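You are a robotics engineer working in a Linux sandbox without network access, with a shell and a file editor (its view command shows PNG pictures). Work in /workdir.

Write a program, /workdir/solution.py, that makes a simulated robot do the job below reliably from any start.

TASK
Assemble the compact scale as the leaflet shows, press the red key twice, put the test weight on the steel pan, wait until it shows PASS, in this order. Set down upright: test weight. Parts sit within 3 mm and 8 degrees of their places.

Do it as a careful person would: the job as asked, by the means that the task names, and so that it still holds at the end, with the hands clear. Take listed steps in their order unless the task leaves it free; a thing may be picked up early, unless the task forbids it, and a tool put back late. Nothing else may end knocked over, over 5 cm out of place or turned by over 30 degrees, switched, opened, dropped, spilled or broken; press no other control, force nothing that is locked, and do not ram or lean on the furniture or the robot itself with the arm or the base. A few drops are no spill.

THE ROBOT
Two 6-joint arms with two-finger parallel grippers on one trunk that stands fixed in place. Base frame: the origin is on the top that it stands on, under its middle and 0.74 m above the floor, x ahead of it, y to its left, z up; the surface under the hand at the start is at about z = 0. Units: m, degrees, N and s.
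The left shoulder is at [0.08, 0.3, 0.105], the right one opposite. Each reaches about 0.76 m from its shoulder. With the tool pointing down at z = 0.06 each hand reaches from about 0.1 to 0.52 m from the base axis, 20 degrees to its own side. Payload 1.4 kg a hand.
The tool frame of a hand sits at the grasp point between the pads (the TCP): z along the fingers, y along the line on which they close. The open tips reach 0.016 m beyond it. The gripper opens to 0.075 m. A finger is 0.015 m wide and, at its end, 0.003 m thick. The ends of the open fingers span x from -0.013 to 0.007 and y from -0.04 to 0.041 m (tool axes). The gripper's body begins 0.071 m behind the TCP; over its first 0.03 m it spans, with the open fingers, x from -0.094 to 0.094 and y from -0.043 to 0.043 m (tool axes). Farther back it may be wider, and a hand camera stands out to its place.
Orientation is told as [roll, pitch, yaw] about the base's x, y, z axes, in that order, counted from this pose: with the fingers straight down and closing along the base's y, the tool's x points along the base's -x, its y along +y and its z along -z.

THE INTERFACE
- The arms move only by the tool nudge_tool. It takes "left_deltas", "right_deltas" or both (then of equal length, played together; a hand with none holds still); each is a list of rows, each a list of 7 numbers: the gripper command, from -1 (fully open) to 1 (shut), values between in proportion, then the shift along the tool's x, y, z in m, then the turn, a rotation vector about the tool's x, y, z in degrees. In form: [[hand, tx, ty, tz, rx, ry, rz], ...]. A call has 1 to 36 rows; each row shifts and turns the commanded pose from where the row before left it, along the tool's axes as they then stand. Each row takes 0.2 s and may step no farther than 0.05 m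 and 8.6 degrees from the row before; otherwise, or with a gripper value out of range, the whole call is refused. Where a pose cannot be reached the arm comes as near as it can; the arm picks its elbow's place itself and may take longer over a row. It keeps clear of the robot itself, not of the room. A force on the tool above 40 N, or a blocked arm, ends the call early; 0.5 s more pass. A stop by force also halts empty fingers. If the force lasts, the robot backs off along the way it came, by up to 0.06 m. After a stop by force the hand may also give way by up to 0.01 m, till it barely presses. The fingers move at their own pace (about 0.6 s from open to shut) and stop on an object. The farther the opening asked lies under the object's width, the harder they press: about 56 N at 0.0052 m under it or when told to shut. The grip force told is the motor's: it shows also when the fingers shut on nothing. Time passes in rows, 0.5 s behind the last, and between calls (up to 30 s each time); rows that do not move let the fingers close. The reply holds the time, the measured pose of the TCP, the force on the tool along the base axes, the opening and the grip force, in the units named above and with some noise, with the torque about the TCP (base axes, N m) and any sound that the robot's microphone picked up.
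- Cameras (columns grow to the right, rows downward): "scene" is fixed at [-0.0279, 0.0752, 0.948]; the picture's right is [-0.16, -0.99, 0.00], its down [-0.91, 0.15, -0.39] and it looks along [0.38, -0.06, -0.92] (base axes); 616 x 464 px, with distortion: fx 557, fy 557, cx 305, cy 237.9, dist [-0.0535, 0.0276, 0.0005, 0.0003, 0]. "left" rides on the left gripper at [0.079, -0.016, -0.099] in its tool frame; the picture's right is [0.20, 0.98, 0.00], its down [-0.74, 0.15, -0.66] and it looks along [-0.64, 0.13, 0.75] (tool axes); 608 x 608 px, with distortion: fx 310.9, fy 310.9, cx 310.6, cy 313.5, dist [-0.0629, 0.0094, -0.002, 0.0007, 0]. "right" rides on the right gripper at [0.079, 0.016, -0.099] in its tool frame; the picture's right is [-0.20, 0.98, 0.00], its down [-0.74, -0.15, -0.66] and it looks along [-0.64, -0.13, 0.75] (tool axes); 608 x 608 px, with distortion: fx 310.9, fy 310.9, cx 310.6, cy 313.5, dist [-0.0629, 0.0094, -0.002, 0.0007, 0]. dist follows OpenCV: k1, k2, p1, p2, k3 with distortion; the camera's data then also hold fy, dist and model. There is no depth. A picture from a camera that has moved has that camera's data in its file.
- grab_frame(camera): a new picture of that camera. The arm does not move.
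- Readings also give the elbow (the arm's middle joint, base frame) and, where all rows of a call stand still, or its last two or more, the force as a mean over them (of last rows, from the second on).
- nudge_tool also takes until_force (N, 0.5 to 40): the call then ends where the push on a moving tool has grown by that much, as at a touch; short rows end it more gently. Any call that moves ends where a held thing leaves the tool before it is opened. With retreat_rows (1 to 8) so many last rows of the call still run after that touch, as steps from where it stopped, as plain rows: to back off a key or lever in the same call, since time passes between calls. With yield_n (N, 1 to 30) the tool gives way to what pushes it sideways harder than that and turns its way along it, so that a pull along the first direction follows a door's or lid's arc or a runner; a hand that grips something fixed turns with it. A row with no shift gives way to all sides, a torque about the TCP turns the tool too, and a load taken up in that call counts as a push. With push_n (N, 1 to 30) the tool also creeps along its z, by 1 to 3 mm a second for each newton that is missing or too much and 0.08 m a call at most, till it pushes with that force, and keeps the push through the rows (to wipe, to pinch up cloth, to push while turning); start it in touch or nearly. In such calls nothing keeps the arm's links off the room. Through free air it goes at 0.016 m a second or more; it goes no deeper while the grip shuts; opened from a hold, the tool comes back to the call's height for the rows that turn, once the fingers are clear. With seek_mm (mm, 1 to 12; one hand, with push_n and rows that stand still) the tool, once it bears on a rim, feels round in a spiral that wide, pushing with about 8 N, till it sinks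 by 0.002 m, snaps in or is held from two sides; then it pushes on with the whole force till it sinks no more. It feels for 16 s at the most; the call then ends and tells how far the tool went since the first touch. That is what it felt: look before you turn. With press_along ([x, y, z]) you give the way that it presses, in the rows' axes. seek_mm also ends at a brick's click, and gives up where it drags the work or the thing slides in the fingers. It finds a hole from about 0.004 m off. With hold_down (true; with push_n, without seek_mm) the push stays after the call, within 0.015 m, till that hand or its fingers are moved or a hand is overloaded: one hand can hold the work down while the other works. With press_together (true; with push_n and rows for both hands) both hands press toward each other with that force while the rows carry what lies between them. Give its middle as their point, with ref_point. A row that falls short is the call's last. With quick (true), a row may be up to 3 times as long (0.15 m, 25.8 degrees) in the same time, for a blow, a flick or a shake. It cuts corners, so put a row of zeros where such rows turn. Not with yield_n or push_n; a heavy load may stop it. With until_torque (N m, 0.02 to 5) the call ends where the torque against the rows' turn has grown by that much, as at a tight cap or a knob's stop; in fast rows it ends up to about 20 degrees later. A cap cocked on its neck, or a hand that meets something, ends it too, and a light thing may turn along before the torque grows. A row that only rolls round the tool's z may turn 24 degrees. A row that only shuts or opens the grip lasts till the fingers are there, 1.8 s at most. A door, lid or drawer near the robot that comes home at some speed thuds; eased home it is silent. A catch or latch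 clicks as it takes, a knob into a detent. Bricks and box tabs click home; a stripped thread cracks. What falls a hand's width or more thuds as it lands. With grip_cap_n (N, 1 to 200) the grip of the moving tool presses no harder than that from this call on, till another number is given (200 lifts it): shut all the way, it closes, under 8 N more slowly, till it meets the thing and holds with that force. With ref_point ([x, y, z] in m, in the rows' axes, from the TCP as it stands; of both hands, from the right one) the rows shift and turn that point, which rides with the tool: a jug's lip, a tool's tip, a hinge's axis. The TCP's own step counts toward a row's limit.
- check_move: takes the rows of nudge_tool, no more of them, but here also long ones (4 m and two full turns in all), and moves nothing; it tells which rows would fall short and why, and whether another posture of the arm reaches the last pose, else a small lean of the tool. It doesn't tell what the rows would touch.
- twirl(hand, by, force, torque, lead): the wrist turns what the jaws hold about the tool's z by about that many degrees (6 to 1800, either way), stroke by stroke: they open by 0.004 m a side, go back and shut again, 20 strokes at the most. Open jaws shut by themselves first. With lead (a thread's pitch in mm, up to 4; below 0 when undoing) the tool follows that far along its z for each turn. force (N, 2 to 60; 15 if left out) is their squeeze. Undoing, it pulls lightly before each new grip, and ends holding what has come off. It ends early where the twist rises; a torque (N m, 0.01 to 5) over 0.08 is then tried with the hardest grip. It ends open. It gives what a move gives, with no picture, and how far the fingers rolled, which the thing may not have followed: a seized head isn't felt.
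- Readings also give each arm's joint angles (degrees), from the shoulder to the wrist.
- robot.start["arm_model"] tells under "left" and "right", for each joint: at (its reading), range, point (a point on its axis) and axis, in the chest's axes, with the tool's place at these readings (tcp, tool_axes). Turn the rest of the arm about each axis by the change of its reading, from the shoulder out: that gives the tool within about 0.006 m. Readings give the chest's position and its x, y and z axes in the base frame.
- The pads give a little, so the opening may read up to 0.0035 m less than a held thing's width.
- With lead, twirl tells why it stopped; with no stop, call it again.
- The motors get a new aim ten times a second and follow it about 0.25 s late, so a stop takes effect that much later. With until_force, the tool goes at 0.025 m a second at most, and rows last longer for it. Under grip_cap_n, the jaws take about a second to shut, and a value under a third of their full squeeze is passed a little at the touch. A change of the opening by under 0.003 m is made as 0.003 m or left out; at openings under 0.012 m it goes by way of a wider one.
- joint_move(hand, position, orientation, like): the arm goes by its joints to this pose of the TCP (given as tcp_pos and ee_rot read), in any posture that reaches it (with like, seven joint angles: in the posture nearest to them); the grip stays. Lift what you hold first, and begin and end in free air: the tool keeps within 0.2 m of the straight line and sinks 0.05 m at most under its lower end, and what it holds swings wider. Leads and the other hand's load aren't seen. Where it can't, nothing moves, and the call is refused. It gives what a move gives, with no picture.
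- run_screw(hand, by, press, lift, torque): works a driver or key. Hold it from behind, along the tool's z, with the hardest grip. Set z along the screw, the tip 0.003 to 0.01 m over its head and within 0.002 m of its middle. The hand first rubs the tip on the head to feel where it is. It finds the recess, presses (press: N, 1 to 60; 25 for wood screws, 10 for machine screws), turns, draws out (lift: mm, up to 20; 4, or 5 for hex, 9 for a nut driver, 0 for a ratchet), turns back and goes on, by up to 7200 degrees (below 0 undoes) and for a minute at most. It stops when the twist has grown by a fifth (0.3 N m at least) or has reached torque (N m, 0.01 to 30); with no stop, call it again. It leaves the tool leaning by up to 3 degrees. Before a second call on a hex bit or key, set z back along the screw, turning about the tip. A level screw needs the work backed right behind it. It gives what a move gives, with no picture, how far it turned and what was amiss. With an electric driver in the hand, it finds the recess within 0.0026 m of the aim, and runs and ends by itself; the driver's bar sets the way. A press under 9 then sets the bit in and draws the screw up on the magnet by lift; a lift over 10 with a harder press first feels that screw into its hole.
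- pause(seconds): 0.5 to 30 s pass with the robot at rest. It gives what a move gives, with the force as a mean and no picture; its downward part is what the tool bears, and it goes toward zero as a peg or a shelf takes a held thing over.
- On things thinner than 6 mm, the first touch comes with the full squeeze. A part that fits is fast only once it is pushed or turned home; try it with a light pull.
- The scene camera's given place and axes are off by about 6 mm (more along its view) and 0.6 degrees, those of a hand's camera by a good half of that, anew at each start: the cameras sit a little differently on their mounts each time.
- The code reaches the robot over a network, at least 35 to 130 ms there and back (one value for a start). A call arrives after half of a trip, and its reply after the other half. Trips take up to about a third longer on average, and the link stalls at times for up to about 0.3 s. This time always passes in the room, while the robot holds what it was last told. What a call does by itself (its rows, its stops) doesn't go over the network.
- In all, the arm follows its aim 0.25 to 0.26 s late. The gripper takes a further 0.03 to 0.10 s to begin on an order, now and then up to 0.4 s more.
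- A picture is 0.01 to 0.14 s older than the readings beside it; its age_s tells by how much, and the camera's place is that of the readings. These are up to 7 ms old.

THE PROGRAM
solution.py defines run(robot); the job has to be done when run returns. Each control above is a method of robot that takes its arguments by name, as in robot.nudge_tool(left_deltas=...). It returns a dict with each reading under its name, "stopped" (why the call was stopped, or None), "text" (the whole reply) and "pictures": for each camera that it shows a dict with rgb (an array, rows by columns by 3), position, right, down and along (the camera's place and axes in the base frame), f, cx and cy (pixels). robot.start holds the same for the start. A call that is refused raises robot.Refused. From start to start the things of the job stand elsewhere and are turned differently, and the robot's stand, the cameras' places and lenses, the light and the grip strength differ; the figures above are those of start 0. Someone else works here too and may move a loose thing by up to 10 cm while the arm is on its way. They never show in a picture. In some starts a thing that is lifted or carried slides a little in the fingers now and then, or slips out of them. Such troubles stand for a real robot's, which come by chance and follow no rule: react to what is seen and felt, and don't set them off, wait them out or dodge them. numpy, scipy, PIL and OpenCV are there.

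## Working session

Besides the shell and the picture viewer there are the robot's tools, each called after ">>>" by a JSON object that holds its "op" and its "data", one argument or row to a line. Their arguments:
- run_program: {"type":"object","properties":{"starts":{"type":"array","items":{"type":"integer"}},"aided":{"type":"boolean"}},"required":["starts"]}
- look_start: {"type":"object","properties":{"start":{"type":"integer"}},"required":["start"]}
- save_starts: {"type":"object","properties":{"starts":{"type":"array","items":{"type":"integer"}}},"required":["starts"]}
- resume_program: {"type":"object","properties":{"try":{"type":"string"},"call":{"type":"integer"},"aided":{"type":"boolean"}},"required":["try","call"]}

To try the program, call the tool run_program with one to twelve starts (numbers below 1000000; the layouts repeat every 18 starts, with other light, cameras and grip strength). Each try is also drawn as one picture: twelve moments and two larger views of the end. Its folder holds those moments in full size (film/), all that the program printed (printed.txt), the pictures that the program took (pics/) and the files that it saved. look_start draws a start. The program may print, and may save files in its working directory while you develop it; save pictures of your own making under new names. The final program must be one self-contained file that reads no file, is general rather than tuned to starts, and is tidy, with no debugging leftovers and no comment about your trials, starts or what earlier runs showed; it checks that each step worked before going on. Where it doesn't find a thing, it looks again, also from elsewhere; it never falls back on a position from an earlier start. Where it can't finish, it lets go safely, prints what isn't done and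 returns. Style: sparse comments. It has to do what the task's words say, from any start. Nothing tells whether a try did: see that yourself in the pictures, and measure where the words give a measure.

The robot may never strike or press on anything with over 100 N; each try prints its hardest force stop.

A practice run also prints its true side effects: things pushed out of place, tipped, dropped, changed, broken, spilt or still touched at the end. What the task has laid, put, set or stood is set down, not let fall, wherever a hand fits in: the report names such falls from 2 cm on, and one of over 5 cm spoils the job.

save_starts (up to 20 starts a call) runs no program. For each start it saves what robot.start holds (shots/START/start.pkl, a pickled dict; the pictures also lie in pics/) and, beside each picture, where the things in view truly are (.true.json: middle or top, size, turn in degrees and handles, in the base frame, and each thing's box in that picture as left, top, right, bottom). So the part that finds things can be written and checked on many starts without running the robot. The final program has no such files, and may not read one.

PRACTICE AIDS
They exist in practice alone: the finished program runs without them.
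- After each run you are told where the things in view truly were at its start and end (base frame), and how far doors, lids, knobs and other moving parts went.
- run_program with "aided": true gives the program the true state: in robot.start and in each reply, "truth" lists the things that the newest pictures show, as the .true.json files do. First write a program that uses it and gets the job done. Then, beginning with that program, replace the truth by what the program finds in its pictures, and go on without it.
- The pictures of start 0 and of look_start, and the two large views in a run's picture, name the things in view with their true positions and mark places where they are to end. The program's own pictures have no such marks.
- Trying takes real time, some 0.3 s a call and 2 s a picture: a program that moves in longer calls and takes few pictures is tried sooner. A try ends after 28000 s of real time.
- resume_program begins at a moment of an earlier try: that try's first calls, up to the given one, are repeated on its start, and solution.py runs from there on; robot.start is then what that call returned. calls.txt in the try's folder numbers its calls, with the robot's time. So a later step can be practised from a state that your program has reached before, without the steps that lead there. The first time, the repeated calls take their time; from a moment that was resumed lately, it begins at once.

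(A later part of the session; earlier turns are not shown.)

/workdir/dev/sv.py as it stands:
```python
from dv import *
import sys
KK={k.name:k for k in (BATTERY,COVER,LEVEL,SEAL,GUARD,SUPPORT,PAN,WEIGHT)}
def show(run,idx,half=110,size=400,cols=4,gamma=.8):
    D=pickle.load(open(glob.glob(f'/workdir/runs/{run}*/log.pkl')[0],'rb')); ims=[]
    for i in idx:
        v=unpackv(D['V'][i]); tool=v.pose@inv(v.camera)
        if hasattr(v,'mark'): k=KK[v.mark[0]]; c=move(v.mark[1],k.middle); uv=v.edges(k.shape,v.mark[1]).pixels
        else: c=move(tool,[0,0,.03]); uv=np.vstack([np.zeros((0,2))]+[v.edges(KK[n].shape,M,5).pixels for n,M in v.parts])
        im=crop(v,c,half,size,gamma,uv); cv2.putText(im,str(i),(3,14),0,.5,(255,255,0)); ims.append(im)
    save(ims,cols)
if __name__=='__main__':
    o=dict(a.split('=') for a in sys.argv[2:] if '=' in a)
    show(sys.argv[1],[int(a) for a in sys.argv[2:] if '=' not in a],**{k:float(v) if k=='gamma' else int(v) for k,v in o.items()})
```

View /workdir/v/a.png

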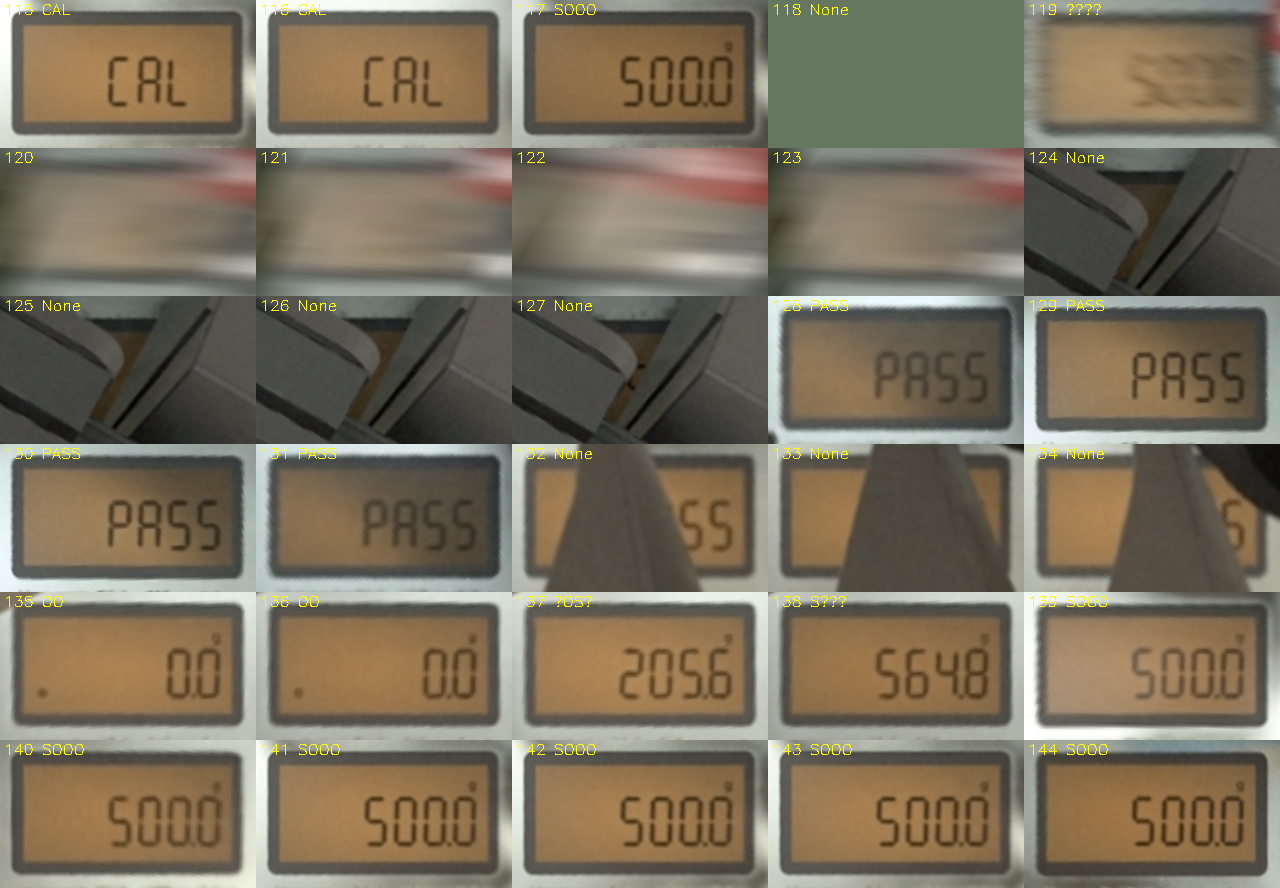

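```bash
cd /workdir/runs; sed -n '/DONE bubble level/,$p' 025_start10/log.txt | grep -v align | cut -c1-170; cat 025_start10/printed.txt | cut -c1-300 | head -30
```

```text
c198 v51 DONE bubble level
c204 v53 inspect dust seal 0.48 119 [-0.0 -0.9 -1.0] err[57.4 -50.8 4.9] tilt 0
c204 v53 PLAN dust seal left 2.38 False 0.03 [-4.0 0.0 30.0] [-0.1 -0.3 -1.0]
c210 v54 hover True 0.00 0 [-0.7 -0.1 -0.0] [0.6 0.3 1.1]
c210 v54 ASTRAY the dust seal is not under the hand
c242 v64 found pan guard 0.90 err[0.3 -0.2 0.5] tilt 0
c242 v64 found dust seal 0.87 err[0.2 1.2 -0.4] tilt 0
c242 v64 found pan support 0.80 err[-0.3 -0.0 1.6] tilt 0
c242 v64 found steel pan 1.00 err[0.8 -0.0 -1.1] tilt 0
c242 v64 found test weight 0.66 err[-0.3 -0.5 0.9] tilt 0
c250 v66 inspect dust seal 0.92 230 [0.1 -0.3 -0.2] err[0.2 0.9 -0.6] tilt 0
c250 v66 PLAN dust seal left 0.82 False 0.03 [-4.0 0.0 30.0] [-0.0 -0.1 -1.0]
c251 v66 PLAN dust seal left 1.09 False 0.03 [-4.0 0.0 30.0] [-0.1 -0.2 -1.0]
c252 v66 PLAN dust seal left 1.53 False 0.03 [-4.0 0.0 30.0] [0.0 0.0 -1.0]
c253 v66 PLAN dust seal left 1.64 False 0.03 [-4.0 0.0 30.0] [-0.2 -0.3 -0.9]
c259 v67 hover True 0.93 108 [-0.3 0.2 0.1] [0.5 -0.3 0.4]
c260 v67 down [0.1 -0.1 0.1 -0.5 -0.3 -0.2]
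c261 v67 shut 27.30 30.00 1.70
c264 v69   wide 0.67 64 0.67 66 [-0.0 -1.2 -0.1 0.1 -0.5 -0.1]
c264 v69 held True 1.00 0.67 64 [-0.1 -0.6 -0.0 0.1 -0.5 -0.1] 27.10 err[-0.4 0.2 0.0] tilt 0
c268 v70   wide 0.53 51 0.68 65 [0.1 9.5 -0.1 0.4 -1.5 -0.5]
c268 v70 held True 0.97 0.53 51 [0.1 -0.3 0.0 0.3 -1.0 0.1] 27.10 err[0.5 0.3 0.1] tilt 0
c268 v70 off [1.5 1.3 -0.2] [1.0 -0.1 0.0]
c271 v71   wide 0.57 55 0.71 67 [-0.1 9.0 -0.0 0.2 -1.4 0.1]
c271 v71 held True 0.97 0.57 55 [0.0 -0.4 0.0 0.3 -0.8 0.1] 27.10 err[-0.2 0.9 -0.8] tilt 1
c271 v71 off [0.8 -0.1 -0.1] [-0.0 0.1 0.0]
c273 v72   wide 0.68 67 0.74 73 [0.1 3.8 -0.0 0.2 -0.9 0.1]
c273 v72 held True 0.97 0.68 67 [0.0 1.1 0.1 0.2 -0.9 0.1] 29.10 err[-0.1 0.7 0.1] tilt 1
c273 v72 within 6.50 [-0.1 -0.3 2.8] [1.1 -1.0 -0.0] [0.8 0.1 1.3] 
c274 v72 push 2 [-0.1 -0.6 2.2] [1.0 -1.3 -0.0] [0.8 0.4 3.3] 
c276 v73   wide 0.65 64 0.78 77 [0.1 17.5 0.1 0.3 -0.8 0.1]
c276 v73 held True 0.96 0.65 64 [0.1 0.9 0.0 0.2 -0.8 0.1] 29.10 err[-0.1 0.8 -0.0] tilt 1
c276 v73 within 2.50 [-0.1 -0.2 2.7] [0.9 -1.1 -0.0] [0.3 0.2 0.9] 
c279 v74 held True 0.97 0.84 82 [0.1 0.6 0.0 0.1 -0.8 0.1] 29.10 err[0.1 0.8 0.0] tilt 2
c279 v74 off [0.1 -1.2 2.7] [-0.1 0.1 0.0]
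c281 v75   wide 0.53 53 0.77 78 [0.0 17.7 0.0 0.2 -1.0 -0.0]
c281 v75 SLID
c281 v75 held True 0.96 0.77 78 [-0.0 0.0 -0.0 -0.0 -0.0 -0.0] 29.10 err[-0.2 1.1 -0.3] tilt 1
c281 v75 within 6.50 [-0.2 1.1 -0.6] [14.8 -8.2 0.0] [-0.4 0.1 2.1] 
c286 v76 held True 0.97 0.73 74 [0.2 0.4 0.2 -0.2 0.2 -0.2] 29.10 err[-0.2 0.2 0.1] tilt 18
c286 v76 off [-0.6 0.2 0.8] [0.5 -0.1 -0.0]
c288 v77 held True 0.95 0.75 77 [0.1 -0.2 0.1 -0.1 0.1 -0.2] 29.10 err[0.3 0.0 -0.2] tilt 19
c288 v77 within 6.50 [-0.2 0.1 8.5] [-1.3 0.1 0.0] [0.0 0.5 4.0] 
c291 v78 held True 0.96 0.73 74 [0.2 0.6 0.2 -0.2 0.1 -0.2] 29.10 err[-0.1 0.8 -0.2] tilt 18
c291 v78 off [-1.1 -1.4 0.5] [0.8 0.0 -0.0]
c294 v79 held True 0.97 0.77 79 [0.1 0.9 0.2 -0.2 0.1 -0.2] 29.10 err[0.0 0.2 -0.1] tilt 19
c294 v79 off [1.0 1.0 0.6] [0.4 -0.2 -0.0]
c296 v80 held True 0.96 0.73 74 [0.0 -0.6 0.1 -0.2 0.1 -0.2] 29.10 err[-0.1 0.6 -0.3] tilt 19
c296 v80 within 6.50 [-0.1 0.4 3.4] [-1.5 0.1 0.0] [0.6 -0.3 2.5] 
c297 v80 push 2 [-0.2 0.4 2.9] [-1.6 -0.1 0.0] [1.3 -0.7 2.2] 
c299 v81 held True 0.95 0.77 77 [0.0 -1.6 0.0 -0.2 0.1 -0.2] 29.10 err[-0.2 0.6 -0.2] tilt 19
c299 v81 within 2.50 [-0.2 0.4 3.5] [-2.6 0.1 0.0] [0.8 -0.4 2.6] 
c302 v82 held True 0.97 0.77 79 [0.1 0.4 0.2 -0.2 0.2 -0.2] 29.10 err[-0.4 0.7 -0.6] tilt 16
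c302 v82 off [-0.6 -0.3 0.1] [2.0 -0.2 -0.0]
c305 v83 held True 0.98 0.77 79 [0.1 0.9 0.2 -0.3 0.1 -0.3] 29.10 err[-0.1 0.6 -0.2] tilt 18
c305 v83 off [0.7 0.6 0.5] [0.5 -0.4 -0.0]
c307 v84 held True 0.95 0.73 74 [0.2 -0.5 0.2 -0.1 0.1 -0.2] 29.10 err[0.3 0.4 -0.7] tilt 19
c307 v84 within 6.50 [0.1 0.4 7.0] [-1.4 0.2 0.0] [0.6 2.0 4.7] 
c310 v85 held True 0.97 0.75 77 [0.1 0.7 0.2 -0.2 0.1 -0.2] 29.10 err[0.3 0.2 -0.2] tilt 17
c310 v85 off [0.5 -0.8 1.5] [0.9 -0.5 -0.0]
c312 v86 held True 0.96 0.74 75 [0.1 -0.4 0.2 -0.1 0.1 -0.2] 29.10 err[-0.2 0.6 -0.3] tilt 17
c312 v86 within 6.50 [-2.0 -1.4 8.4] [-1.3 0.5 0.0] [0.0 0.8 3.1] 
c316 v87   wide 0.70 71 0.93 94 [0.2 -16.2 0.1 -0.2 0.0 -0.1]
c316 v87 SLID
c316 v87 held True 0.85 0.93 94 [-0.0 0.0 0.0 -0.0 -0.0 -0.0] 29.10 err[0.5 0.4 -0.5] tilt 15
c319 v87 aside [-2.0 188.0 9.0]
c327 v89 inspect dust seal 0.84 218 [-0.9 -0.5 -0.1] err[0.1 0.5 -0.8] tilt 0
c327 v89 PLAN dust seal left 0.83 False 0.03 [-4.0 0.0 30.0] [0.0 0.0 -1.0]
c333 v90 hover True 0.95 117 [-0.1 -0.1 -0.1] [-1.9 0.5 1.5]
c334 v90 down [0.0 -0.1 -0.1 -0.0 0.0 0.7]
c335 v90 shut 27.30 30.00 1.30
c338 v92 held True 0.98 0.70 61 [-0.2 -0.3 0.1 0.1 -0.6 -0.1] 27.60 err[-0.2 0.1 0.8] tilt 0
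c342 v93   wide 0.37 35 0.47 45 [-0.0 8.8 0.0 -1.3 -0.1 -0.6]
c342 v93 held True 0.94 0.37 35 [-0.0 0.6 0.0 -1.7 -0.1 -1.3] 27.40 err[-0.6 -1.1 4.1] tilt 0
c342 v93 off [0.4 -0.1 -1.2] [1.3 -0.3 -0.0]
c344 v94   wide 0.40 35 0.41 40 [0.0 32.2 0.1 0.0 -0.0 -0.0]
c344 v94 held True 0.93 0.40 35 [-0.0 -0.4 -0.0 -0.2 -0.3 -0.1] 27.10 err[0.3 0.1 8.1] tilt 0
c344 v94 within 6.50 [0.3 0.1 7.8] [-0.9 0.4 0.0] [1.9 -1.1 4.9] 
c347 v95   wide 0.06 5 0.38 40 [-0.2 -1.3 0.2 -5.1 0.8 -3.7]
c347 v95 held True 0.95 0.06 5 [0.0 0.2 0.0 -0.3 -0.1 -0.2] 27.10 err[0.4 0.1 21.5] tilt 0
c347 v95 off [0.3 0.4 -2.7] [0.1 0.2 0.0]
c350 v96   wide 0.02 2 0.30 32 [-0.1 -3.5 0.3 -6.1 0.8 -4.3]
c350 v96 held True 0.95 0.02 2 [0.0 -0.2 -0.0 0.5 0.1 0.3] 27.10 err[0.5 0.5 25.2] tilt 0
c350 v96 off [-0.2 0.2 0.5] [-0.0 -0.0 -0.0]
c353 v97   wide 0.02 2 0.32 36 [-0.1 11.5 0.2 -6.4 0.7 -4.8]
c353 v97 held True 0.95 0.02 2 [-0.0 0.2 0.0 -0.0 0.1 -0.0] 27.10 err[0.9 -0.0 26.1] tilt 0
c353 v97 off [0.4 0.1 1.7] [-0.0 -0.2 -0.0]
c356 v98   wide 0.02 2 0.32 34 [-0.2 -3.3 0.4 -6.0 1.2 -4.3]
c356 v98 held True 0.94 0.02 2 [-0.0 -0.1 -0.0 0.5 0.0 0.3] 27.10 err[0.4 1.0 24.2] tilt 0
c356 v98 off [-0.2 0.7 -0.6] [0.2 0.1 0.0]
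c359 v99   wide 0.00 0 0.00 0 [-0.0 -0.1 0.0 -0.1 -0.0 -0.1]
c359 v99 held True 0.96 0.00 0 [-0.0 -0.0 0.0 -0.1 -0.0 -0.1] 27.10 err[20.3 109.2 -0.9] tilt 0
c362 v99 aside [16.0 110.0 13.0]
c370 v101 inspect dust seal 0.00 0 [-0.7 -0.3 1.1] err[19.3 109.7 -19.6] tilt 0
c370 v101 ASTRAY the dust seal is not where it was
c402 v111 found pan guard 0.90 err[0.4 -0.3 0.3] tilt 0
c402 v111 found dust seal None None
c402 v111 found pan support 0.82 err[-0.2 -0.1 1.6] tilt 0
c402 v111 found steel pan 1.00 err[0.9 -0.1 -1.2] tilt 0
c402 v111 found test weight 0.63 err[-0.3 -0.4 0.8] tilt 0
c436 v121 found dust seal None None
Stopped: row 3 steps farther than a row can; nothing moved. Not done: fit the dust seal; fit the pan guard; fit the pan support; fit the steel pan; press the red key; press the red key again; put the test weight on the pan; wait for PASS.
The hands are not clear: row 1 steps farther than a row can; nothing moved.
calls 471 views 131 t 660.0 real 943
```

```bash
cd /workdir/runs; sed -n '/DONE pan support/,$p' 025_start8/log.txt | grep -v align | cut -c1-170
```

```text
c364 v95 DONE pan support
c370 v97 inspect steel pan 0.99 338 [0.0 0.3 0.3] err[0.6 0.3 -0.8] tilt 0
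c370 v97 PLAN steel pan right 0.18 False 0.05 [-4.0 0.0 45.5] [0.0 -0.0 -1.0]
c376 v98 hover True 0.96 160 [0.1 -0.3 0.3] [0.4 -0.7 -0.5]
c377 v98 down [-0.0 -0.2 -0.1 -1.5 0.4 -0.3]
c378 v98 shut 48.50 49.00 26.40
c381 v100 held True 1.00 0.94 120 [0.2 -0.1 0.1 0.9 0.9 0.5] 48.50 err[-0.0 -0.4 0.6] tilt 0
c385 v101 held True 0.97 0.83 106 [0.4 -1.1 0.3 -0.6 1.3 -0.4] 47.90 err[-1.6 -0.0 3.3] tilt 2
c385 v101 off [-2.6 -1.0 -0.9] [-0.4 1.2 0.2]
c388 v102 held True 0.96 0.91 116 [0.7 -0.8 0.4 -0.3 1.0 -0.9] 47.90 err[-1.9 0.7 3.0] tilt 2
c388 v102 off [-0.9 0.7 -2.2] [0.0 -0.1 0.1]
c390 v103 held True 0.96 0.97 124 [-0.6 -2.0 -0.4 -0.7 -0.1 -0.3] 47.90 err[-1.7 1.3 3.0] tilt 1
c390 v103 within 6.50 [-1.7 1.3 3.5] [-1.1 1.1 -0.8] [1.9 1.3 2.8] 
c391 v103 push 3 [-1.5 1.2 2.7] [-1.1 1.1 -0.6] [-1.1 0.7 4.0] 
c393 v104 held True 0.96 0.96 123 [-0.5 -3.0 -0.4 -0.8 -0.1 -0.3] 47.90 err[-1.8 1.3 3.3] tilt 0
c393 v104 within 2.50 [-1.8 1.3 2.8] [-1.0 2.1 -0.8] [0.7 -0.2 1.2] 
c397 v105 held True 0.97 0.75 97 [0.5 -3.0 0.4 -0.6 1.1 -0.6] 47.90 err[-2.1 0.8 2.9] tilt 2
c397 v105 off [0.9 -2.2 -0.3] [0.5 0.2 0.5]
c400 v106 held True 0.97 0.80 103 [0.4 -3.0 0.3 -0.6 1.3 -0.6] 47.90 err[-1.4 0.1 3.3] tilt 2
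c400 v106 off [0.6 -0.9 0.1] [-0.1 -0.1 -0.1]
c402 v107 held True 0.97 0.90 116 [-0.5 -3.5 -0.5 -0.8 -0.0 -0.4] 47.90 err[-1.8 1.1 3.1] tilt 2
c402 v107 within 6.50 [-1.8 1.1 3.6] [-0.9 0.5 -0.9] [2.4 2.8 5.1] 
c403 v107 push 3 [-2.1 1.2 3.1] [-0.8 0.4 -0.7] [0.9 0.9 4.1] 
c405 v108 held True 0.97 0.95 121 [-0.5 -4.2 -0.4 -0.9 -0.1 -0.4] 47.90 err[-1.9 1.2 2.8] tilt 1
c405 v108 within 2.50 [-1.9 1.2 3.3] [-0.8 1.1 -0.8] [-0.6 -0.8 0.8] 
c408 v109 held True 0.97 0.79 101 [0.6 -4.1 0.4 -0.7 1.0 -0.7] 47.90 err[-1.8 0.1 3.1] tilt 2
c408 v109 off [-0.8 -0.7 -1.1] [0.5 0.3 0.5]
c410 v110 held True 0.97 0.86 110 [-0.0 -4.1 -0.2 -0.6 0.2 -0.9] 47.90 err[-2.2 1.5 2.8] tilt 2
c410 v110 within 6.50 [-1.2 1.7 3.3] [0.3 0.1 -0.5] [0.6 -0.2 1.8] 
c411 v110 push 3 [-1.2 1.7 3.0] [0.4 0.1 -0.4] [1.7 1.8 3.2] 
c413 v111 held True 0.97 0.81 104 [-0.2 -4.4 -0.2 -0.7 0.1 -0.8] 47.90 err[-1.3 1.5 2.9] tilt 2
c413 v111 within 2.50 [-1.3 1.7 3.4] [0.2 0.3 -0.5] [0.6 1.5 1.5] 
c417 v112 held True 0.97 0.81 104 [0.1 -4.6 0.0 -0.8 1.4 -0.5] 47.90 err[-1.7 -0.2 3.0] tilt 2
c417 v112 off [0.3 -1.4 -0.2] [0.4 0.0 0.3]
c419 v113 held True 0.97 0.79 100 [-0.3 -5.0 -0.3 -0.7 0.1 -0.8] 47.90 err[-1.7 1.0 2.5] tilt 1
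c419 v113 within 6.50 [-1.7 -0.2 3.0] [-0.4 0.7 -0.1] [0.9 -0.2 3.2] 
c420 v113 push 3 [-1.9 -0.6 2.2] [-0.4 0.6 -0.0] [0.3 0.6 3.7] 
c422 v114 held True 0.97 0.98 124 [-0.6 -6.3 -0.5 -1.1 -0.1 -0.4] 47.90 err[-2.2 1.4 3.4] tilt 0
c422 v114 within 2.50 [-2.2 0.2 2.9] [-0.7 1.9 -0.3] [-1.4 -2.2 -0.3] 
c427 v115 held True 0.97 0.83 105 [0.4 -6.1 0.2 -0.9 1.2 -0.8] 47.90 err[-1.6 0.2 3.2] tilt 2
c427 v115 off [0.2 -0.8 1.0] [1.2 -0.5 0.8]
c429 v116 held True 0.97 0.94 119 [0.2 -6.2 0.2 -1.0 1.3 -0.6] 47.90 err[-2.3 0.5 3.1] tilt 2
c429 v116 within 6.50 [-2.5 -0.5 3.6] [-0.5 0.5 0.3] [1.1 1.0 3.1] 
c430 v116 push 3 [-2.8 -0.9 3.1] [-0.6 0.6 0.4] [-1.4 -1.3 1.7] 
c432 v117 held True 0.97 0.93 120 [0.2 -6.4 0.1 -0.9 1.3 -0.7] 47.90 err[-2.5 0.4 2.9] tilt 1
c432 v117 within 2.50 [-2.7 -0.6 3.4] [-0.5 0.7 0.2] [1.0 -0.4 2.9] 
c437 v118 held True 0.97 0.79 100 [0.4 -6.3 0.3 -0.8 1.2 -0.8] 47.90 err[-2.2 0.3 2.4] tilt 2
c437 v118 off [1.0 -0.7 1.2] [0.2 -0.2 -0.1]
c439 v119 held True 0.97 0.93 119 [0.2 -6.6 0.1 -1.0 1.3 -0.6] 47.90 err[-2.0 0.4 3.0] tilt 2
c439 v119 within 6.50 [-0.8 -0.6 3.5] [-0.2 0.5 0.1] [0.6 0.4 2.9] 
c440 v119 push 3 [-0.7 -0.8 2.9] [-0.2 0.5 0.3] [-0.6 1.1 3.5] 
c442 v120 held True 0.96 0.92 118 [0.2 -6.8 0.2 -1.1 1.3 -0.6] 47.90 err[-2.1 0.4 3.1] tilt 1
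c442 v120 within 2.50 [-0.9 -0.6 3.6] [-0.1 0.7 0.2] [0.0 -0.6 0.4] 
c446 v121 held True 0.98 0.92 115 [0.7 3.1 0.3 1.1 0.8 0.8] 47.90 err[0.0 -1.2 4.5] tilt 2
c449 v121 aside [10.0 -136.0 9.0]
c457 v123 inspect steel pan 0.98 331 [-2.6 -1.8 -0.2] err[-0.6 -0.8 -0.2] tilt 0
c457 v123 PLAN steel pan right 0.23 False 0.05 [-4.0 0.0 45.5] [-0.0 -0.0 -1.0]
c463 v124 hover True 0.93 154 [0.3 -0.7 0.4] [-2.5 -1.1 -2.6]
c464 v124 down [-0.2 0.2 -0.0 -0.1 0.7 -0.1]
c465 v124 shut 48.30 49.00 26.00
c468 v126 held True 1.00 0.89 113 [0.3 0.6 0.5 -0.1 1.2 -0.2] 48.30 err[0.3 -0.7 0.2] tilt 0
c474 v127 held True 0.94 0.97 123 [0.4 -0.0 0.3 0.0 0.9 -0.0] 48.30 err[0.1 0.4 0.6] tilt 1
c474 v127 off [-0.9 -0.6 -1.6] [-0.4 0.9 -0.3]
c476 v128 held True 0.95 0.95 122 [0.2 0.3 0.2 -0.0 1.0 0.0] 48.30 err[-0.1 0.2 -0.1] tilt 1
c476 v128 within 6.50 [-0.1 0.2 4.4] [-0.1 -0.6 -0.2] [1.6 -0.1 0.1] 
c477 v128 push 3 [1.0 -0.6 1.1] [-0.6 -0.6 -0.2] [1.3 1.3 1.0] 
c479 v129 held True 0.94 0.97 124 [0.2 0.4 0.2 -0.1 1.0 0.1] 48.30 err[-0.4 0.7 0.4] tilt 1
c479 v129 within 2.50 [0.6 -0.3 0.9] [-0.6 -0.6 -0.2] [-0.4 -0.4 -1.0] 
c487 v131 SEATED steel pan 0.98 [0.3 -0.1 -0.0] [0.6 0.2 0.2] 0.98 [0.3 -0.1 -0.0] [0.6 0.2 0.2] err[-0.7 0.9 0.5] tilt 0
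c487 v131 DONE steel pan
c494 v132 pressing 4 [-0.0 1.1 -6.5] [0.3 -2.7 6.6] click
c498 v133 display CAL CAL
c503 v134 !! nudge_tool stopped in row 3 (left hand): the force on the tool passed its limit at 40 N (the readings are from after the stop); the commanded pose is now the
c503 v134 pressing 4 [-1.2 1.2 -5.1] [0.8 -2.0 0.8] click, click, click, click
c504 v134 SAYS ['stops so far: 1, the hardest at 40 N'] ['stops so far']
c506 v134 SAYS ['stops so far: 1, the hardest at 40 N'] ['stops so far']
c507 v135 display SOOO SOOO
c509 v135 SAYS ['stops so far: 1, the hardest at 40 N'] ['stops so far']
c511 v135 SAYS ['stops so far: 1, the hardest at 40 N'] ['stops so far']
c514 v136 SAYS ['stops so far: 1, the hardest at 40 N'] ['stops so far']
c515 v137 inspect test weight 0.57 198 [1.1 -0.1 0.7] err[0.6 -1.1 0.2] tilt 0
c515 v137 PLAN test weight right 0.10 False 0.04 [-4.0 0.0 55.5] [-0.0 0.1 -1.0]
c519 v137 SAYS ['stops so far: 1, the hardest at 40 N'] ['stops so far']
c520 v137 SAYS ['stops so far: 1, the hardest at 40 N'] ['stops so far']
c521 v138 hover True 0.61 112 [-0.3 0.2 0.2] [-0.1 -0.6 0.6]
c522 v138 SAYS ['stops so far: 1, the hardest at 40 N'] ['stops so far']
c523 v138 SAYS ['stops so far: 1, the hardest at 40 N'] ['stops so far']
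c524 v138 SAYS ['stops so far: 1, the hardest at 40 N'] ['stops so far']
c524 v138 down [-0.0 0.1 0.1 0.1 -0.3 -0.5]
c525 v138 SAYS ['stops so far: 1, the hardest at 40 N'] ['stops so far']
c525 v138 shut 37.40 38.00 52.90
c527 v139 SAYS ['stops so far: 1, the hardest at 40 N'] ['stops so far']
c528 v140   wide 0.51 76 0.53 79 [-0.1 -2.4 -0.1 -0.8 1.0 -0.5]
c528 v140 held True 1.00 0.51 76 [-0.1 -2.3 -0.1 -0.8 0.9 -0.4] 37.40 err[0.6 -1.4 -1.6] tilt 1
c530 v140 SAYS ['stops so far: 1, the hardest at 40 N'] ['stops so far']
c531 v140 SAYS ['stops so far: 1, the hardest at 40 N'] ['stops so far']
c532 v140 SAYS ['stops so far: 1, the hardest at 40 N'] ['stops so far']
c533 v141   wide 0.60 87 0.63 103 [0.1 28.4 -0.0 8.6 0.2 5.6]
c533 v141 held True 0.95 0.60 87 [-0.9 -3.0 -0.1 -0.8 0.7 -0.5] 37.40 err[-0.2 0.2 -0.8] tilt 1
c533 v141 off [-1.2 -1.8 0.7] [-0.1 1.2 0.0]
c534 v141 SAYS ['stops so far: 1, the hardest at 40 N'] ['stops so far']
c535 v141 SAYS ['stops so far: 1, the hardest at 40 N'] ['stops so far']
c536 v142   wide 0.65 96 0.66 108 [0.1 28.4 -0.0 8.5 0.2 5.6]
c536 v142 held True 0.94 0.65 96 [-0.6 -2.9 -0.1 -1.0 0.9 -0.5] 37.40 err[-1.0 0.1 -0.9] tilt 0
c536 v142 off [0.0 -0.9 0.6] [-0.1 -0.3 -0.0]
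c537 v142 SAYS ['stops so far: 1, the hardest at 40 N'] ['stops so far']
c538 v143   wide 0.69 102 0.69 101 [-0.5 -2.8 -0.1 -1.0 0.9 -0.6]
c538 v143 held True 0.96 0.69 102 [-0.5 -2.8 -0.1 -1.0 0.9 -0.6] 37.40 err[-0.3 0.4 -1.3] tilt 0
c538 v143 within 6.50 [-0.3 0.4 1.2] [0.1 -0.2 -0.0] [0.1 0.8 -3.7] 
c539 v143 SAYS ['stops so far: 1, the hardest at 40 N'] ['stops so far']
c539 v143 push 2 [-0.2 -0.2 -2.6] [-0.3 0.1 0.0] [-0.1 -0.5 0.7] 
c540 v143 SAYS ['stops so far: 1, the hardest at 40 N'] ['stops so far']
c541 v144 held True 0.95 0.71 104 [-0.6 -2.9 -0.1 -1.0 0.9 -0.6] 37.40 err[-0.3 -0.1 -1.0] tilt 0
c541 v144 within 2.50 [-0.3 -0.1 -1.5] [-0.2 0.1 0.0] [1.1 1.2 1.8] 
c542 v144 SAYS ['stops so far: 1, the hardest at 40 N'] ['stops so far']
c543 v144 SAYS ['stops so far: 1, the hardest at 40 N'] ['stops so far']
c545 v144 SAYS ['stops so far: 1, the hardest at 40 N'] ['stops so far']
c548 v145 SAYS ['stops so far: 1, the hardest at 40 N'] ['stops so far']
c549 v146 SEATED test weight 0.72 [-0.4 0.0 0.5] [0.1 0.8 0.0] 0.73 [-0.6 -0.0 0.7] [0.0 0.8 0.0] err[-0.4 1.0 1.0] tilt 0
c549 v146 DONE test weight
c551 v146 SAYS ['stops so far: 1, the hardest at 40 N'] ['stops so far']
c552 v147 display PASS PASS
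c554 v147 SAYS ['stops so far: 1, the hardest at 40 N'] ['stops so far']
```

```bash
cd /workdir/runs; sed -n '/DONE steel pan/,/display SOOO/p' 025_start8/log.txt | cut -c1-400; sed -n '487,508p' 025_start8/calls.txt | cut -c1-200; cd ../dev; python3 sv.py 025_start8 132 133 134 135 half=200 size=400 cols=4; cp ../v/a.png ../v/b.png; python3 sv.py 025_start8 99 100 101 102 103 104 121 126 half=110 size=320 cols=4
```

```text
c487 v131 DONE steel pan
c493 v132    align [0.5 0.7 -1.5] [0.1 -0.1 0.1]
c494 v132 pressing 4 [-0.0 1.1 -6.5] [0.3 -2.7 6.6] click
c498 v133 display CAL CAL
c502 v134    align [-0.4 0.5 0.4] [0.0 0.1 0.1]
c503 v134 !! nudge_tool stopped in row 3 (left hand): the force on the tool passed its limit at 40 N (the readings are from after the stop); the commanded pose is now the measured one []
c503 v134 pressing 4 [-1.2 1.2 -5.1] [0.8 -2.0 0.8] click, click, click, click
c504 v134 SAYS ['stops so far: 1, the hardest at 40 N'] ['stops so far']
c506 v134 SAYS ['stops so far: 1, the hardest at 40 N'] ['stops so far']
c507 v135 display SOOO SOOO
487 621.8 s grab_frame
488 622.2 s check_move
489 627.0 s nudge_tool
490 627.1 s check_move
491 633.3 s nudge_tool
492 633.3 s grab_frame
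493 635.7 s nudge_tool
494 636.8 s nudge_tool
495 638.8 s nudge_tool
496 638.9 s check_move
497 640.7 s nudge_tool
498 640.7 s grab_frame
499 641.1 s check_move
500 642.8 s nudge_tool
501 642.9 s grab_frame
502 644.7 s nudge_tool
503 645.7 s nudge_tool
504 647.5 s nudge_tool
505 647.5 s check_move
506 649.3 s nudge_tool
507 649.4 s grab_frame
508 649.9 s check_move
```

View /workdir/v/b.png

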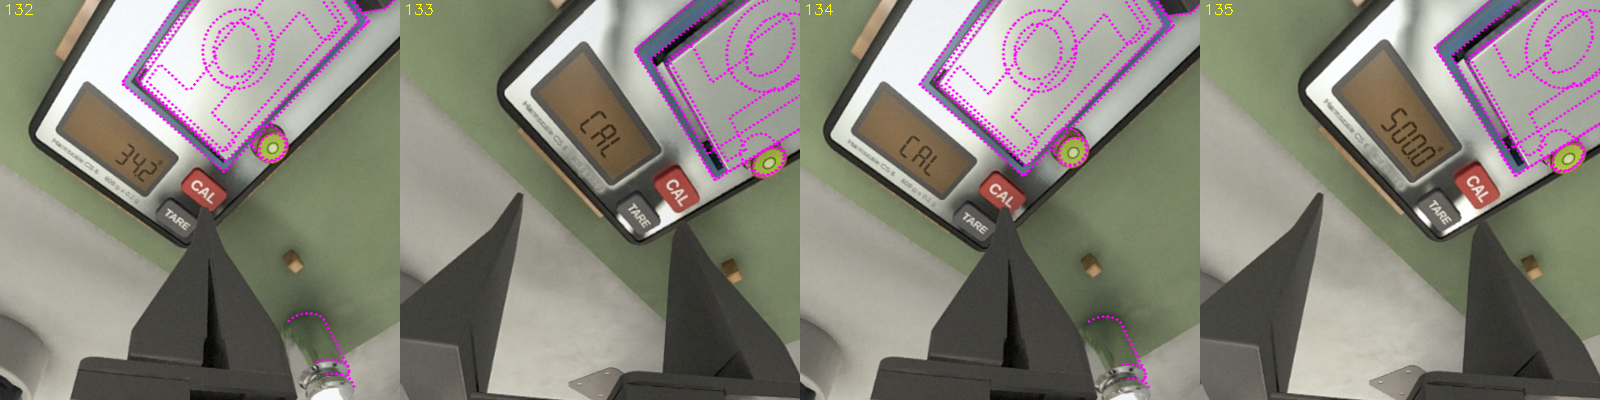

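View /workdir/v/a.png

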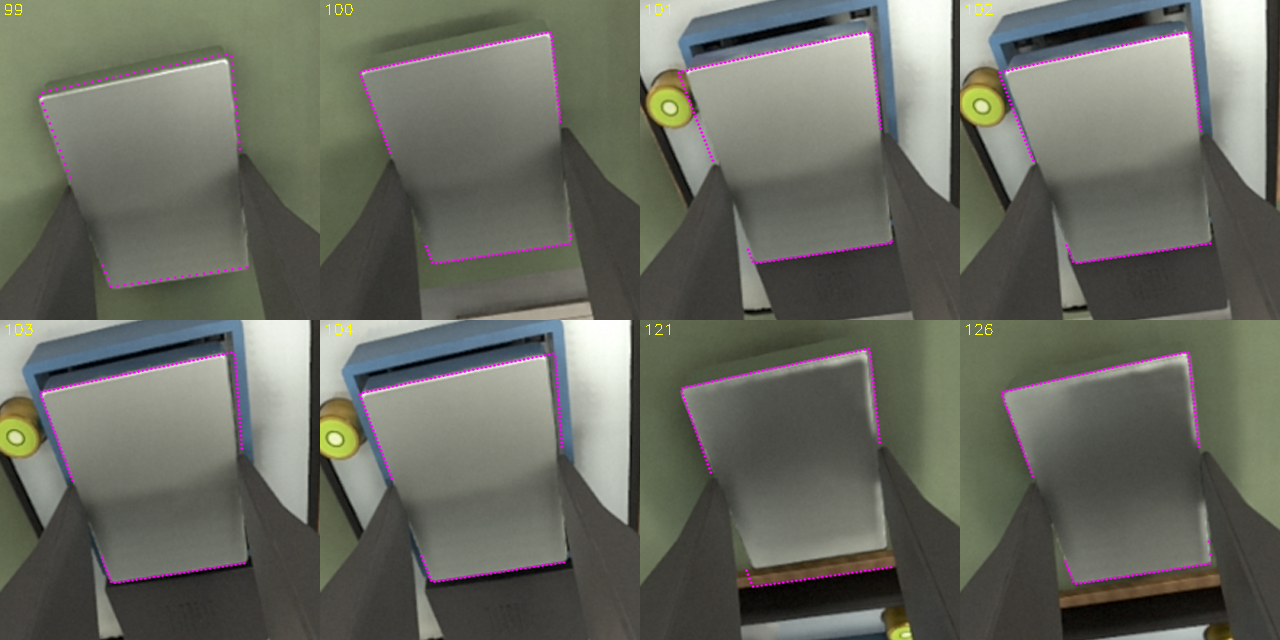

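```bash
cd /workdir/runs; grep -h pressing 02*/log.txt | cut -c1-120; cat ../dev/s1.py; for d in 022_start3 023_start0 023_start1 023_start5 023_start6 024* 025*; do echo "== $d"; awk '/ PLAN /{k=$4" "$5} / held /{match($0,/err\[[^]]*\]/); e=substr($0,RSTART+4,RLENGTH-5); split(e,a," "); n=sqrt(a[1]^2+a[2]^2+a[3]^2); if(n>2.5) printf "%s %s [%s] %s; ", $2,k,e,$4}END{print ""}' $d/log.txt | cut -c1-700; done
```

```text
c386 v93 pressing 4 [-1.2 0.9 -8.4] [-0.4 -1.4 5.0] click
c395 v95 pressing 4 [-0.3 2.0 -8.4] [-1.2 -0.7 4.4] click
c426 v110 pressing 4 [-0.5 0.4 -7.6] [-1.5 -2.7 3.9] click
c435 v112 pressing 4 [0.3 -0.4 -7.3] [0.3 1.2 2.7] click
c510 v129 pressing 4 [-1.0 0.4 -6.9] [0.3 -0.7 5.0] click
c519 v131 pressing 4 [-1.2 -0.8 -7.0] [1.8 -2.2 6.3] click
c436 v114 pressing 4 [-1.3 0.6 -7.5] [0.8 -1.1 4.5] click
c445 v116 pressing 4 [-1.8 0.9 -6.8] [0.6 -2.2 6.0] click
c370 v94 pressing 4 [1.1 3.3 -6.4] [1.1 0.8 4.8] click
c379 v96 pressing 4 [1.4 1.1 -6.7] [-1.3 -0.6 3.5] click
c494 v132 pressing 4 [-0.0 1.1 -6.5] [0.3 -2.7 6.6] click
c503 v134 pressing 4 [-1.2 1.2 -5.1] [0.8 -2.0 0.8] click, click, click, click
from sv import *
import sys
# true middle of held part in tool frame, per held view
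for run in sys.argv[1:]:
    D=pickle.load(open(glob.glob(f'/workdir/runs/{run}/log.pkl')[0],'rb')); print('==',run); last=-5
    for i,d in enumerate(D['V']):
        if 'mark' not in d: continue
        k=KK[d['mark'][0]]; M=d['mark'][1]; tool=d['pose']@inv(d['camera'])
        ts=[t for t in d['truth'] if t['name'].endswith(k.name)]
        if not ts: continue
        t=min(ts,key=lambda t:norm(t['centre']-D['S']-move(M,k.middle)))
        if i!=last+1: print(k.name)
        last=i
        tt=np.arccos(-tool[2,2])/DEG
        print('  v%d c%d'%(i,d['call']),'true',(move(inv(tool),t['centre']-D['S'])/MM).round(1),'est',(move(inv(tool)@M,k.middle)/MM).round(1),'tilt',t['tilt'],'est',round(np.arccos(M[2,2])/DEG,1),'z',round(t['centre'][2]/MM))
== 022_start3
v43 battery cover [-0.3 0.5 -2.5] True; 
== 023_start0
v24 battery right [0.9 -2.3 1.1] True; v29 battery right [1.3 4.9 -1.0] True; v30 battery right [0.8 5.1 -1.3] True; v31 battery right [0.7 5.2 -1.7] True; v32 battery right [1.0 5.1 -1.2] True; v33 battery right [1.2 4.8 -1.8] True; v34 battery right [0.8 5.2 -2.0] True; v35 battery right [1.1 4.9 -1.2] True; v36 battery right [1.3 5.0 -2.2] True; v37 battery right [1.1 5.2 -1.4] True; v38 battery right [0.5 5.2 -1.6] True; v39 battery right [0.4 5.0 -2.2] True; v40 battery right [0.7 4.7 -1.4] True; v41 battery right [0.3 5.2 -1.2] True; v42 battery right [0.5 5.3 -1.3] True; v43 battery right [0.7 5.0 -2.3] True; v44 battery right [6.1 2.2 -2.1] True; v121 test weight [2.1 2.2 -3.9] False
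== 023_start1
v35 battery left [-0.6 2.3 2.7] True; v36 battery left [-2.6 6.3 -2.9] True; 
== 023_start5

== 023_start6
v34 battery right [0.0 -1.9 2.0] True; v35 battery right [-0.8 -1.7 2.6] True; 
== 024_start1

== 024_start4

== 024_start5

== 024_start6

== 025_start1

== 025_start10
v93 dust seal [-0.6 -1.1 4.1] True; v94 dust seal [0.3 0.1 8.1] True; v95 dust seal [0.4 0.1 21.5] True; v96 dust seal [0.5 0.5 25.2] True; v97 dust seal [0.9 -0.0 26.1] True; v98 dust seal [0.4 1.0 24.2] True; v99 dust seal [20.3 109.2 -0.9] True; 
== 025_start4
v123 test weight [-1.0 -2.3 0.8] True; v124 test weight [-2.5 -2.0 -1.7] False; v125 test weight [-2.8 -1.1 -1.7] False; v126 test weight [-2.8 -1.0 -1.8] False; v127 test weight [-3.3 -1.6 -3.2] False; 
== 025_start6

== 025_start7

== 025_start8
v70 dust seal [-0.2 -0.0 2.5] True; v72 dust seal [0.1 0.4 2.7] True; v74 dust seal [0.3 -0.2 2.5] True; v101 steel pan [-1.6 -0.0 3.3] True; v102 steel pan [-1.9 0.7 3.0] True; v103 steel pan [-1.7 1.3 3.0] True; v104 steel pan [-1.8 1.3 3.3] True; v105 steel pan [-2.1 0.8 2.9] True; v106 steel pan [-1.4 0.1 3.3] True; v107 steel pan [-1.8 1.1 3.1] True; v108 steel pan [-1.9 1.2 2.8] True; v109 steel pan [-1.8 0.1 3.1] True; v110 steel pan [-2.2 1.5 2.8] True; v111 steel pan [-1.3 1.5 2.9] True; v112 steel pan [-1.7 -0.2 3.0] True; v113 steel pan [-1.7 1.0 2.5] True; v114 steel pan [-2.2 1.4 3.4] True; v115 steel pan [-1.6 0.2 3.2] True; v116 steel pan [-2.3 0.5 3.1] True; v117 steel pan [-
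```

```bash
cd /workdir/dev; python3 s1.py 025_start8 025_start10 | cut -c1-110 | awk '/^[a-z=]/{n=0} {n++; if(n<=7) print}'
```

```text
== 025_start8
battery
  v24 c82 true [0.1 0.4 9.9] est [ 0.6  0.2 10. ] tilt 2 est 90.3 z 42
  v25 c88 true [ 0.6 -0.3 12.6] est [ 1.  -0.1 10.3] tilt 8 est 90.0 z 51
  v26 c90 true [ 0.2  0.2 11.9] est [ 0.9 -0.1 10.2] tilt 8 est 90.0 z 41
battery
  v44 c159 true [ 0.   0.1 12.6] est [ 0.9  0.  11.3] tilt 65 est 90.1 z 32
  v45 c165 true [ 0.8 -0.  12.6] est [ 0.8  0.1 11.3] tilt 71 est 89.7 z 51
  v46 c167 true [ 0.5  0.1 12.7] est [ 0.9  0.2 11.3] tilt 71 est 90.3 z 41
battery cover
  v51 c191 true [ 0.3 -0.  12.1] est [ 0.2  0.1 12. ] tilt 0 est 0.3 z 43
  v52 c195 true [-0.3 -0.1 12.7] est [ 0.1  0.1 12. ] tilt 0 est 0.3 z 57
  v53 c198 true [-0.6  0.1 12.5] est [ 0.4  0.  12. ] tilt 0 est 0.9 z 57
  v54 c200 true [-0.6  0.2 12.8] est [ 0.2  0.1 11.9] tilt 0 est 0.3 z 40
bubble level
  v59 c224 true [-0.5 -0.1 15.1] est [-0.1  0.  14.8] tilt 0 est 1.4 z 41
  v60 c228 true [-0.5  0.3 16. ] est [-0.   0.2 14.9] tilt 1 est 0.5 z 40
  v61 c230 true [-0.2 -0.  16.1] est [ 0.  -0.1 14.9] tilt 2 est 0.2 z 32
  v62 c234 true [-0.2 -0.2 16.2] est [-0.1 -0.  14.9] tilt 2 est 0.9 z 32
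dust seal
  v69 c261 true [-1.6 -0.3 13.4] est [-1.1  0.4 12.1] tilt 33 est 33.9 z 35
  v70 c265 true [-1.3  0.5 15.1] est [-0.1  0.5 12.9] tilt 1 est 0.1 z 54
  v71 c268 true [-0.9  0.6 14.9] est [-0.   0.5 13. ] tilt 1 est 0.2 z 55
  v72 c270 true [-1.6  0.6 15.1] est [ 0.1  0.4 12.9] tilt 4 est 1.4 z 37
  v73 c273 true [-1.   0.4 14.9] est [ 0.1  0.4 13. ] tilt 4 est 1.2 z 37
  v74 c278 true [-1.4  0.  15.1] est [ 0.1  0.3 13. ] tilt 4 est 1.0 z 57
pan guard
  v83 c312 true [10.4 -0.4 12.7] est [10.3 -0.9 11.9] tilt 0 est 0.6 z 43
  v84 c316 true [10.1 -1.9 13. ] est [10.3 -0.9 12. ] tilt 0 est 0.4 z 59
  v85 c318 true [10.1 -1.3 12.9] est [10.3 -1.  12. ] tilt 0 est 0.6 z 39
  v86 c321 true [10.4 -1.4 13.2] est [10.3 -1.  12. ] tilt 0 est 0.8 z 38
pan support
  v93 c350 true [ 1.6 -1.6 13.8] est [ 1.8 -0.8 12.1] tilt 0 est 0.4 z 43
  v94 c354 true [ 0.9 -1.9 14. ] est [ 1.8 -0.8 12.1] tilt 0 est 0.2 z 59
  v95 c356 true [ 1.4 -1.6 13.8] est [ 1.8 -0.8 12.2] tilt 0 est 0.3 z 47
steel pan
  v100 c381 true [ 0.6 -0.5 14.2] est [ 0.6 -0.9 13.6] tilt 0 est 0.4 z 38
  v101 c385 true [ 0.4 -1.2 17.7] est [ 2.1 -1.2 14.5] tilt 2 est 1.2 z 58
  v102 c388 true [-0.  -1.7 18. ] est [ 1.8 -1.  15. ] tilt 2 est 0.1 z 57
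  v103 c390 true [ 0.6 -1.1 17.4] est [ 2.2  0.1 14.3] tilt 1 est 1.6 z 51
  v104 c393 true [ 0.6 -1.2 17.7] est [ 2.4  0.1 14.3] tilt 0 est 2.3 z 50
  v105 c397 true [ 0.3 -1.9 17.6] est [ 2.2 -1.1 14.6] tilt 2 est 0.6 z 59
steel pan
  v126 c468 true [-0.1 -0.8 15.9] est [ 0.5 -1.1 15.7] tilt 0 est 0.6 z 39
  v127 c474 true [ 0.5 -1.3 16.1] est [ 0.4 -0.9 15.5] tilt 1 est 1.0 z 60
  v128 c476 true [ 0.4 -1.2 15.4] est [ 0.5 -1.  15.5] tilt 1 est 0.6 z 55
  v129 c479 true [ 0.1 -1.6 15.9] est [ 0.5 -1.  15.4] tilt 1 est 0.8 z 51
test weight
  v140 c528 true [ 3.  -1.1 12.2] est [ 1.3 -0.9 13.7] tilt 1 est 1.6 z 68
  v141 c533 true [ 1.2 -0.7 12.9] est [ 1.4 -0.7 13.7] tilt 1 est 1.2 z 94
  v142 c536 true [ 1.  -0.1 12.8] est [ 1.5 -0.9 13.7] tilt 0 est 0.3 z 94
  v143 c538 true [ 1.1 -0.8 12.5] est [ 1.5 -0.9 13.8] tilt 0 est 0.2 z 91
  v144 c541 true [ 1.5 -0.5 12.8] est [ 1.5 -0.9 13.8] tilt 0 est 0.2 z 88
== 025_start10
battery
  v24 c81 true [-1.2 -1.1 10.2] est [-1.   0.2 10. ] tilt 1 est 89.0 z 41
  v25 c85 true [-0.9  0.1 12.1] est [-0.8  0.3 10.2] tilt 2 est 90.3 z 51
  v26 c87 true [-1.7  0.1 12.2] est [-0.8  0.4 10.1] tilt 2 est 90.0 z 41
battery
  v31 c110 true [ 0.3  0.9 12.6] est [ 0.3  0.5 11.8] tilt 3 est 89.2 z 41
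  v32 c116 true [-0.2  0.3 12.2] est [ 0.2  0.4 11.8] tilt 4 est 90.0 z 54
  v33 c118 true [-0.1  0.5 12.6] est [ 0.1  0.5 11.7] tilt 3 est 89.8 z 41
battery cover
  v38 c140 true [ 1.3 -0.2 12.1] est [ 0.9  0.6 12.3] tilt 1 est 1.0 z 40
  v39 c149 true [ 0.7  1.2 13.4] est [ 0.9  0.5 12.2] tilt 1 est 0.6 z 59
  v40 c152 true [ 0.3  0.7 13.2] est [ 0.9  0.6 12.1] tilt 0 est 0.1 z 57
  v41 c154 true [ 0.8  0.7 12.9] est [ 0.9  0.6 12. ] tilt 0 est 0.6 z 39
bubble level
  v46 c180 true [ 1.   0.  15.6] est [ 1.   0.5 14.9] tilt 0 est 1.1 z 41
  v47 c184 true [ 1.8  0.9 15.3] est [ 1.1  0.6 14.9] tilt 1 est 1.1 z 40
  v48 c186 true [ 1.2  0.3 15.4] est [ 0.8  0.2 14.8] tilt 2 est 1.2 z 32
  v49 c190 true [ 1.3  0.3 15.3] est [ 0.8  0.2 14.9] tilt 2 est 1.4 z 32
dust seal
  v69 c264 true [-0.1  0.  13.9] est [-0.1  0.5 13.9] tilt 0 est 0.4 z 30
  v70 c268 true [ 0.   1.2 14.1] est [-0.4  1.  13.7] tilt 0 est 1.0 z 58
  v71 c271 true [ 0.6  0.2 13.3] est [-0.4  0.8 13.7] tilt 1 est 0.1 z 59
  v72 c273 true [ 0.2  0.5 14.1] est [-0.3  0.9 13.7] tilt 1 est 1.5 z 37
  v73 c276 true [ 0.3  0.3 14. ] est [-0.3  0.8 13.7] tilt 1 est 1.4 z 37
  v74 c279 true [ 0.4  0.4 14. ] est [-0.2  0.8 13.7] tilt 2 est 0.2 z 61
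dust seal
  v92 c338 true [ 0.6  0.3 12.6] est [ 0.7  0.6 11.8] tilt 0 est 1.0 z 38
  v93 c342 true [ 1.3  0.1 17.1] est [ 2.5  0.1 12.9] tilt 0 est 1.4 z 53
  v94 c344 true [ 1.2  0.5 19.9] est [ 0.9  0.3 11.8] tilt 0 est 1.0 z 34
  v95 c347 true [ 1.6  0.3 33.4] est [ 0.9  0.3 11.8] tilt 0 est 0.3 z 34
  v96 c350 true [ 1.2  0.1 36.5] est [ 0.9  0.3 11.8] tilt 0 est 0.0 z 34
  v97 c353 true [ 1.6  0.7 37.8] est [ 0.9  0.3 11.8] tilt 0 est 0.2 z 34
```

```bash
cd /workdir/dev; python3 sv.py 025_start10 69 70 72 75 92 93 94 95 52 53 half=70 size=256 cols=5
```

```text
(no output)
```

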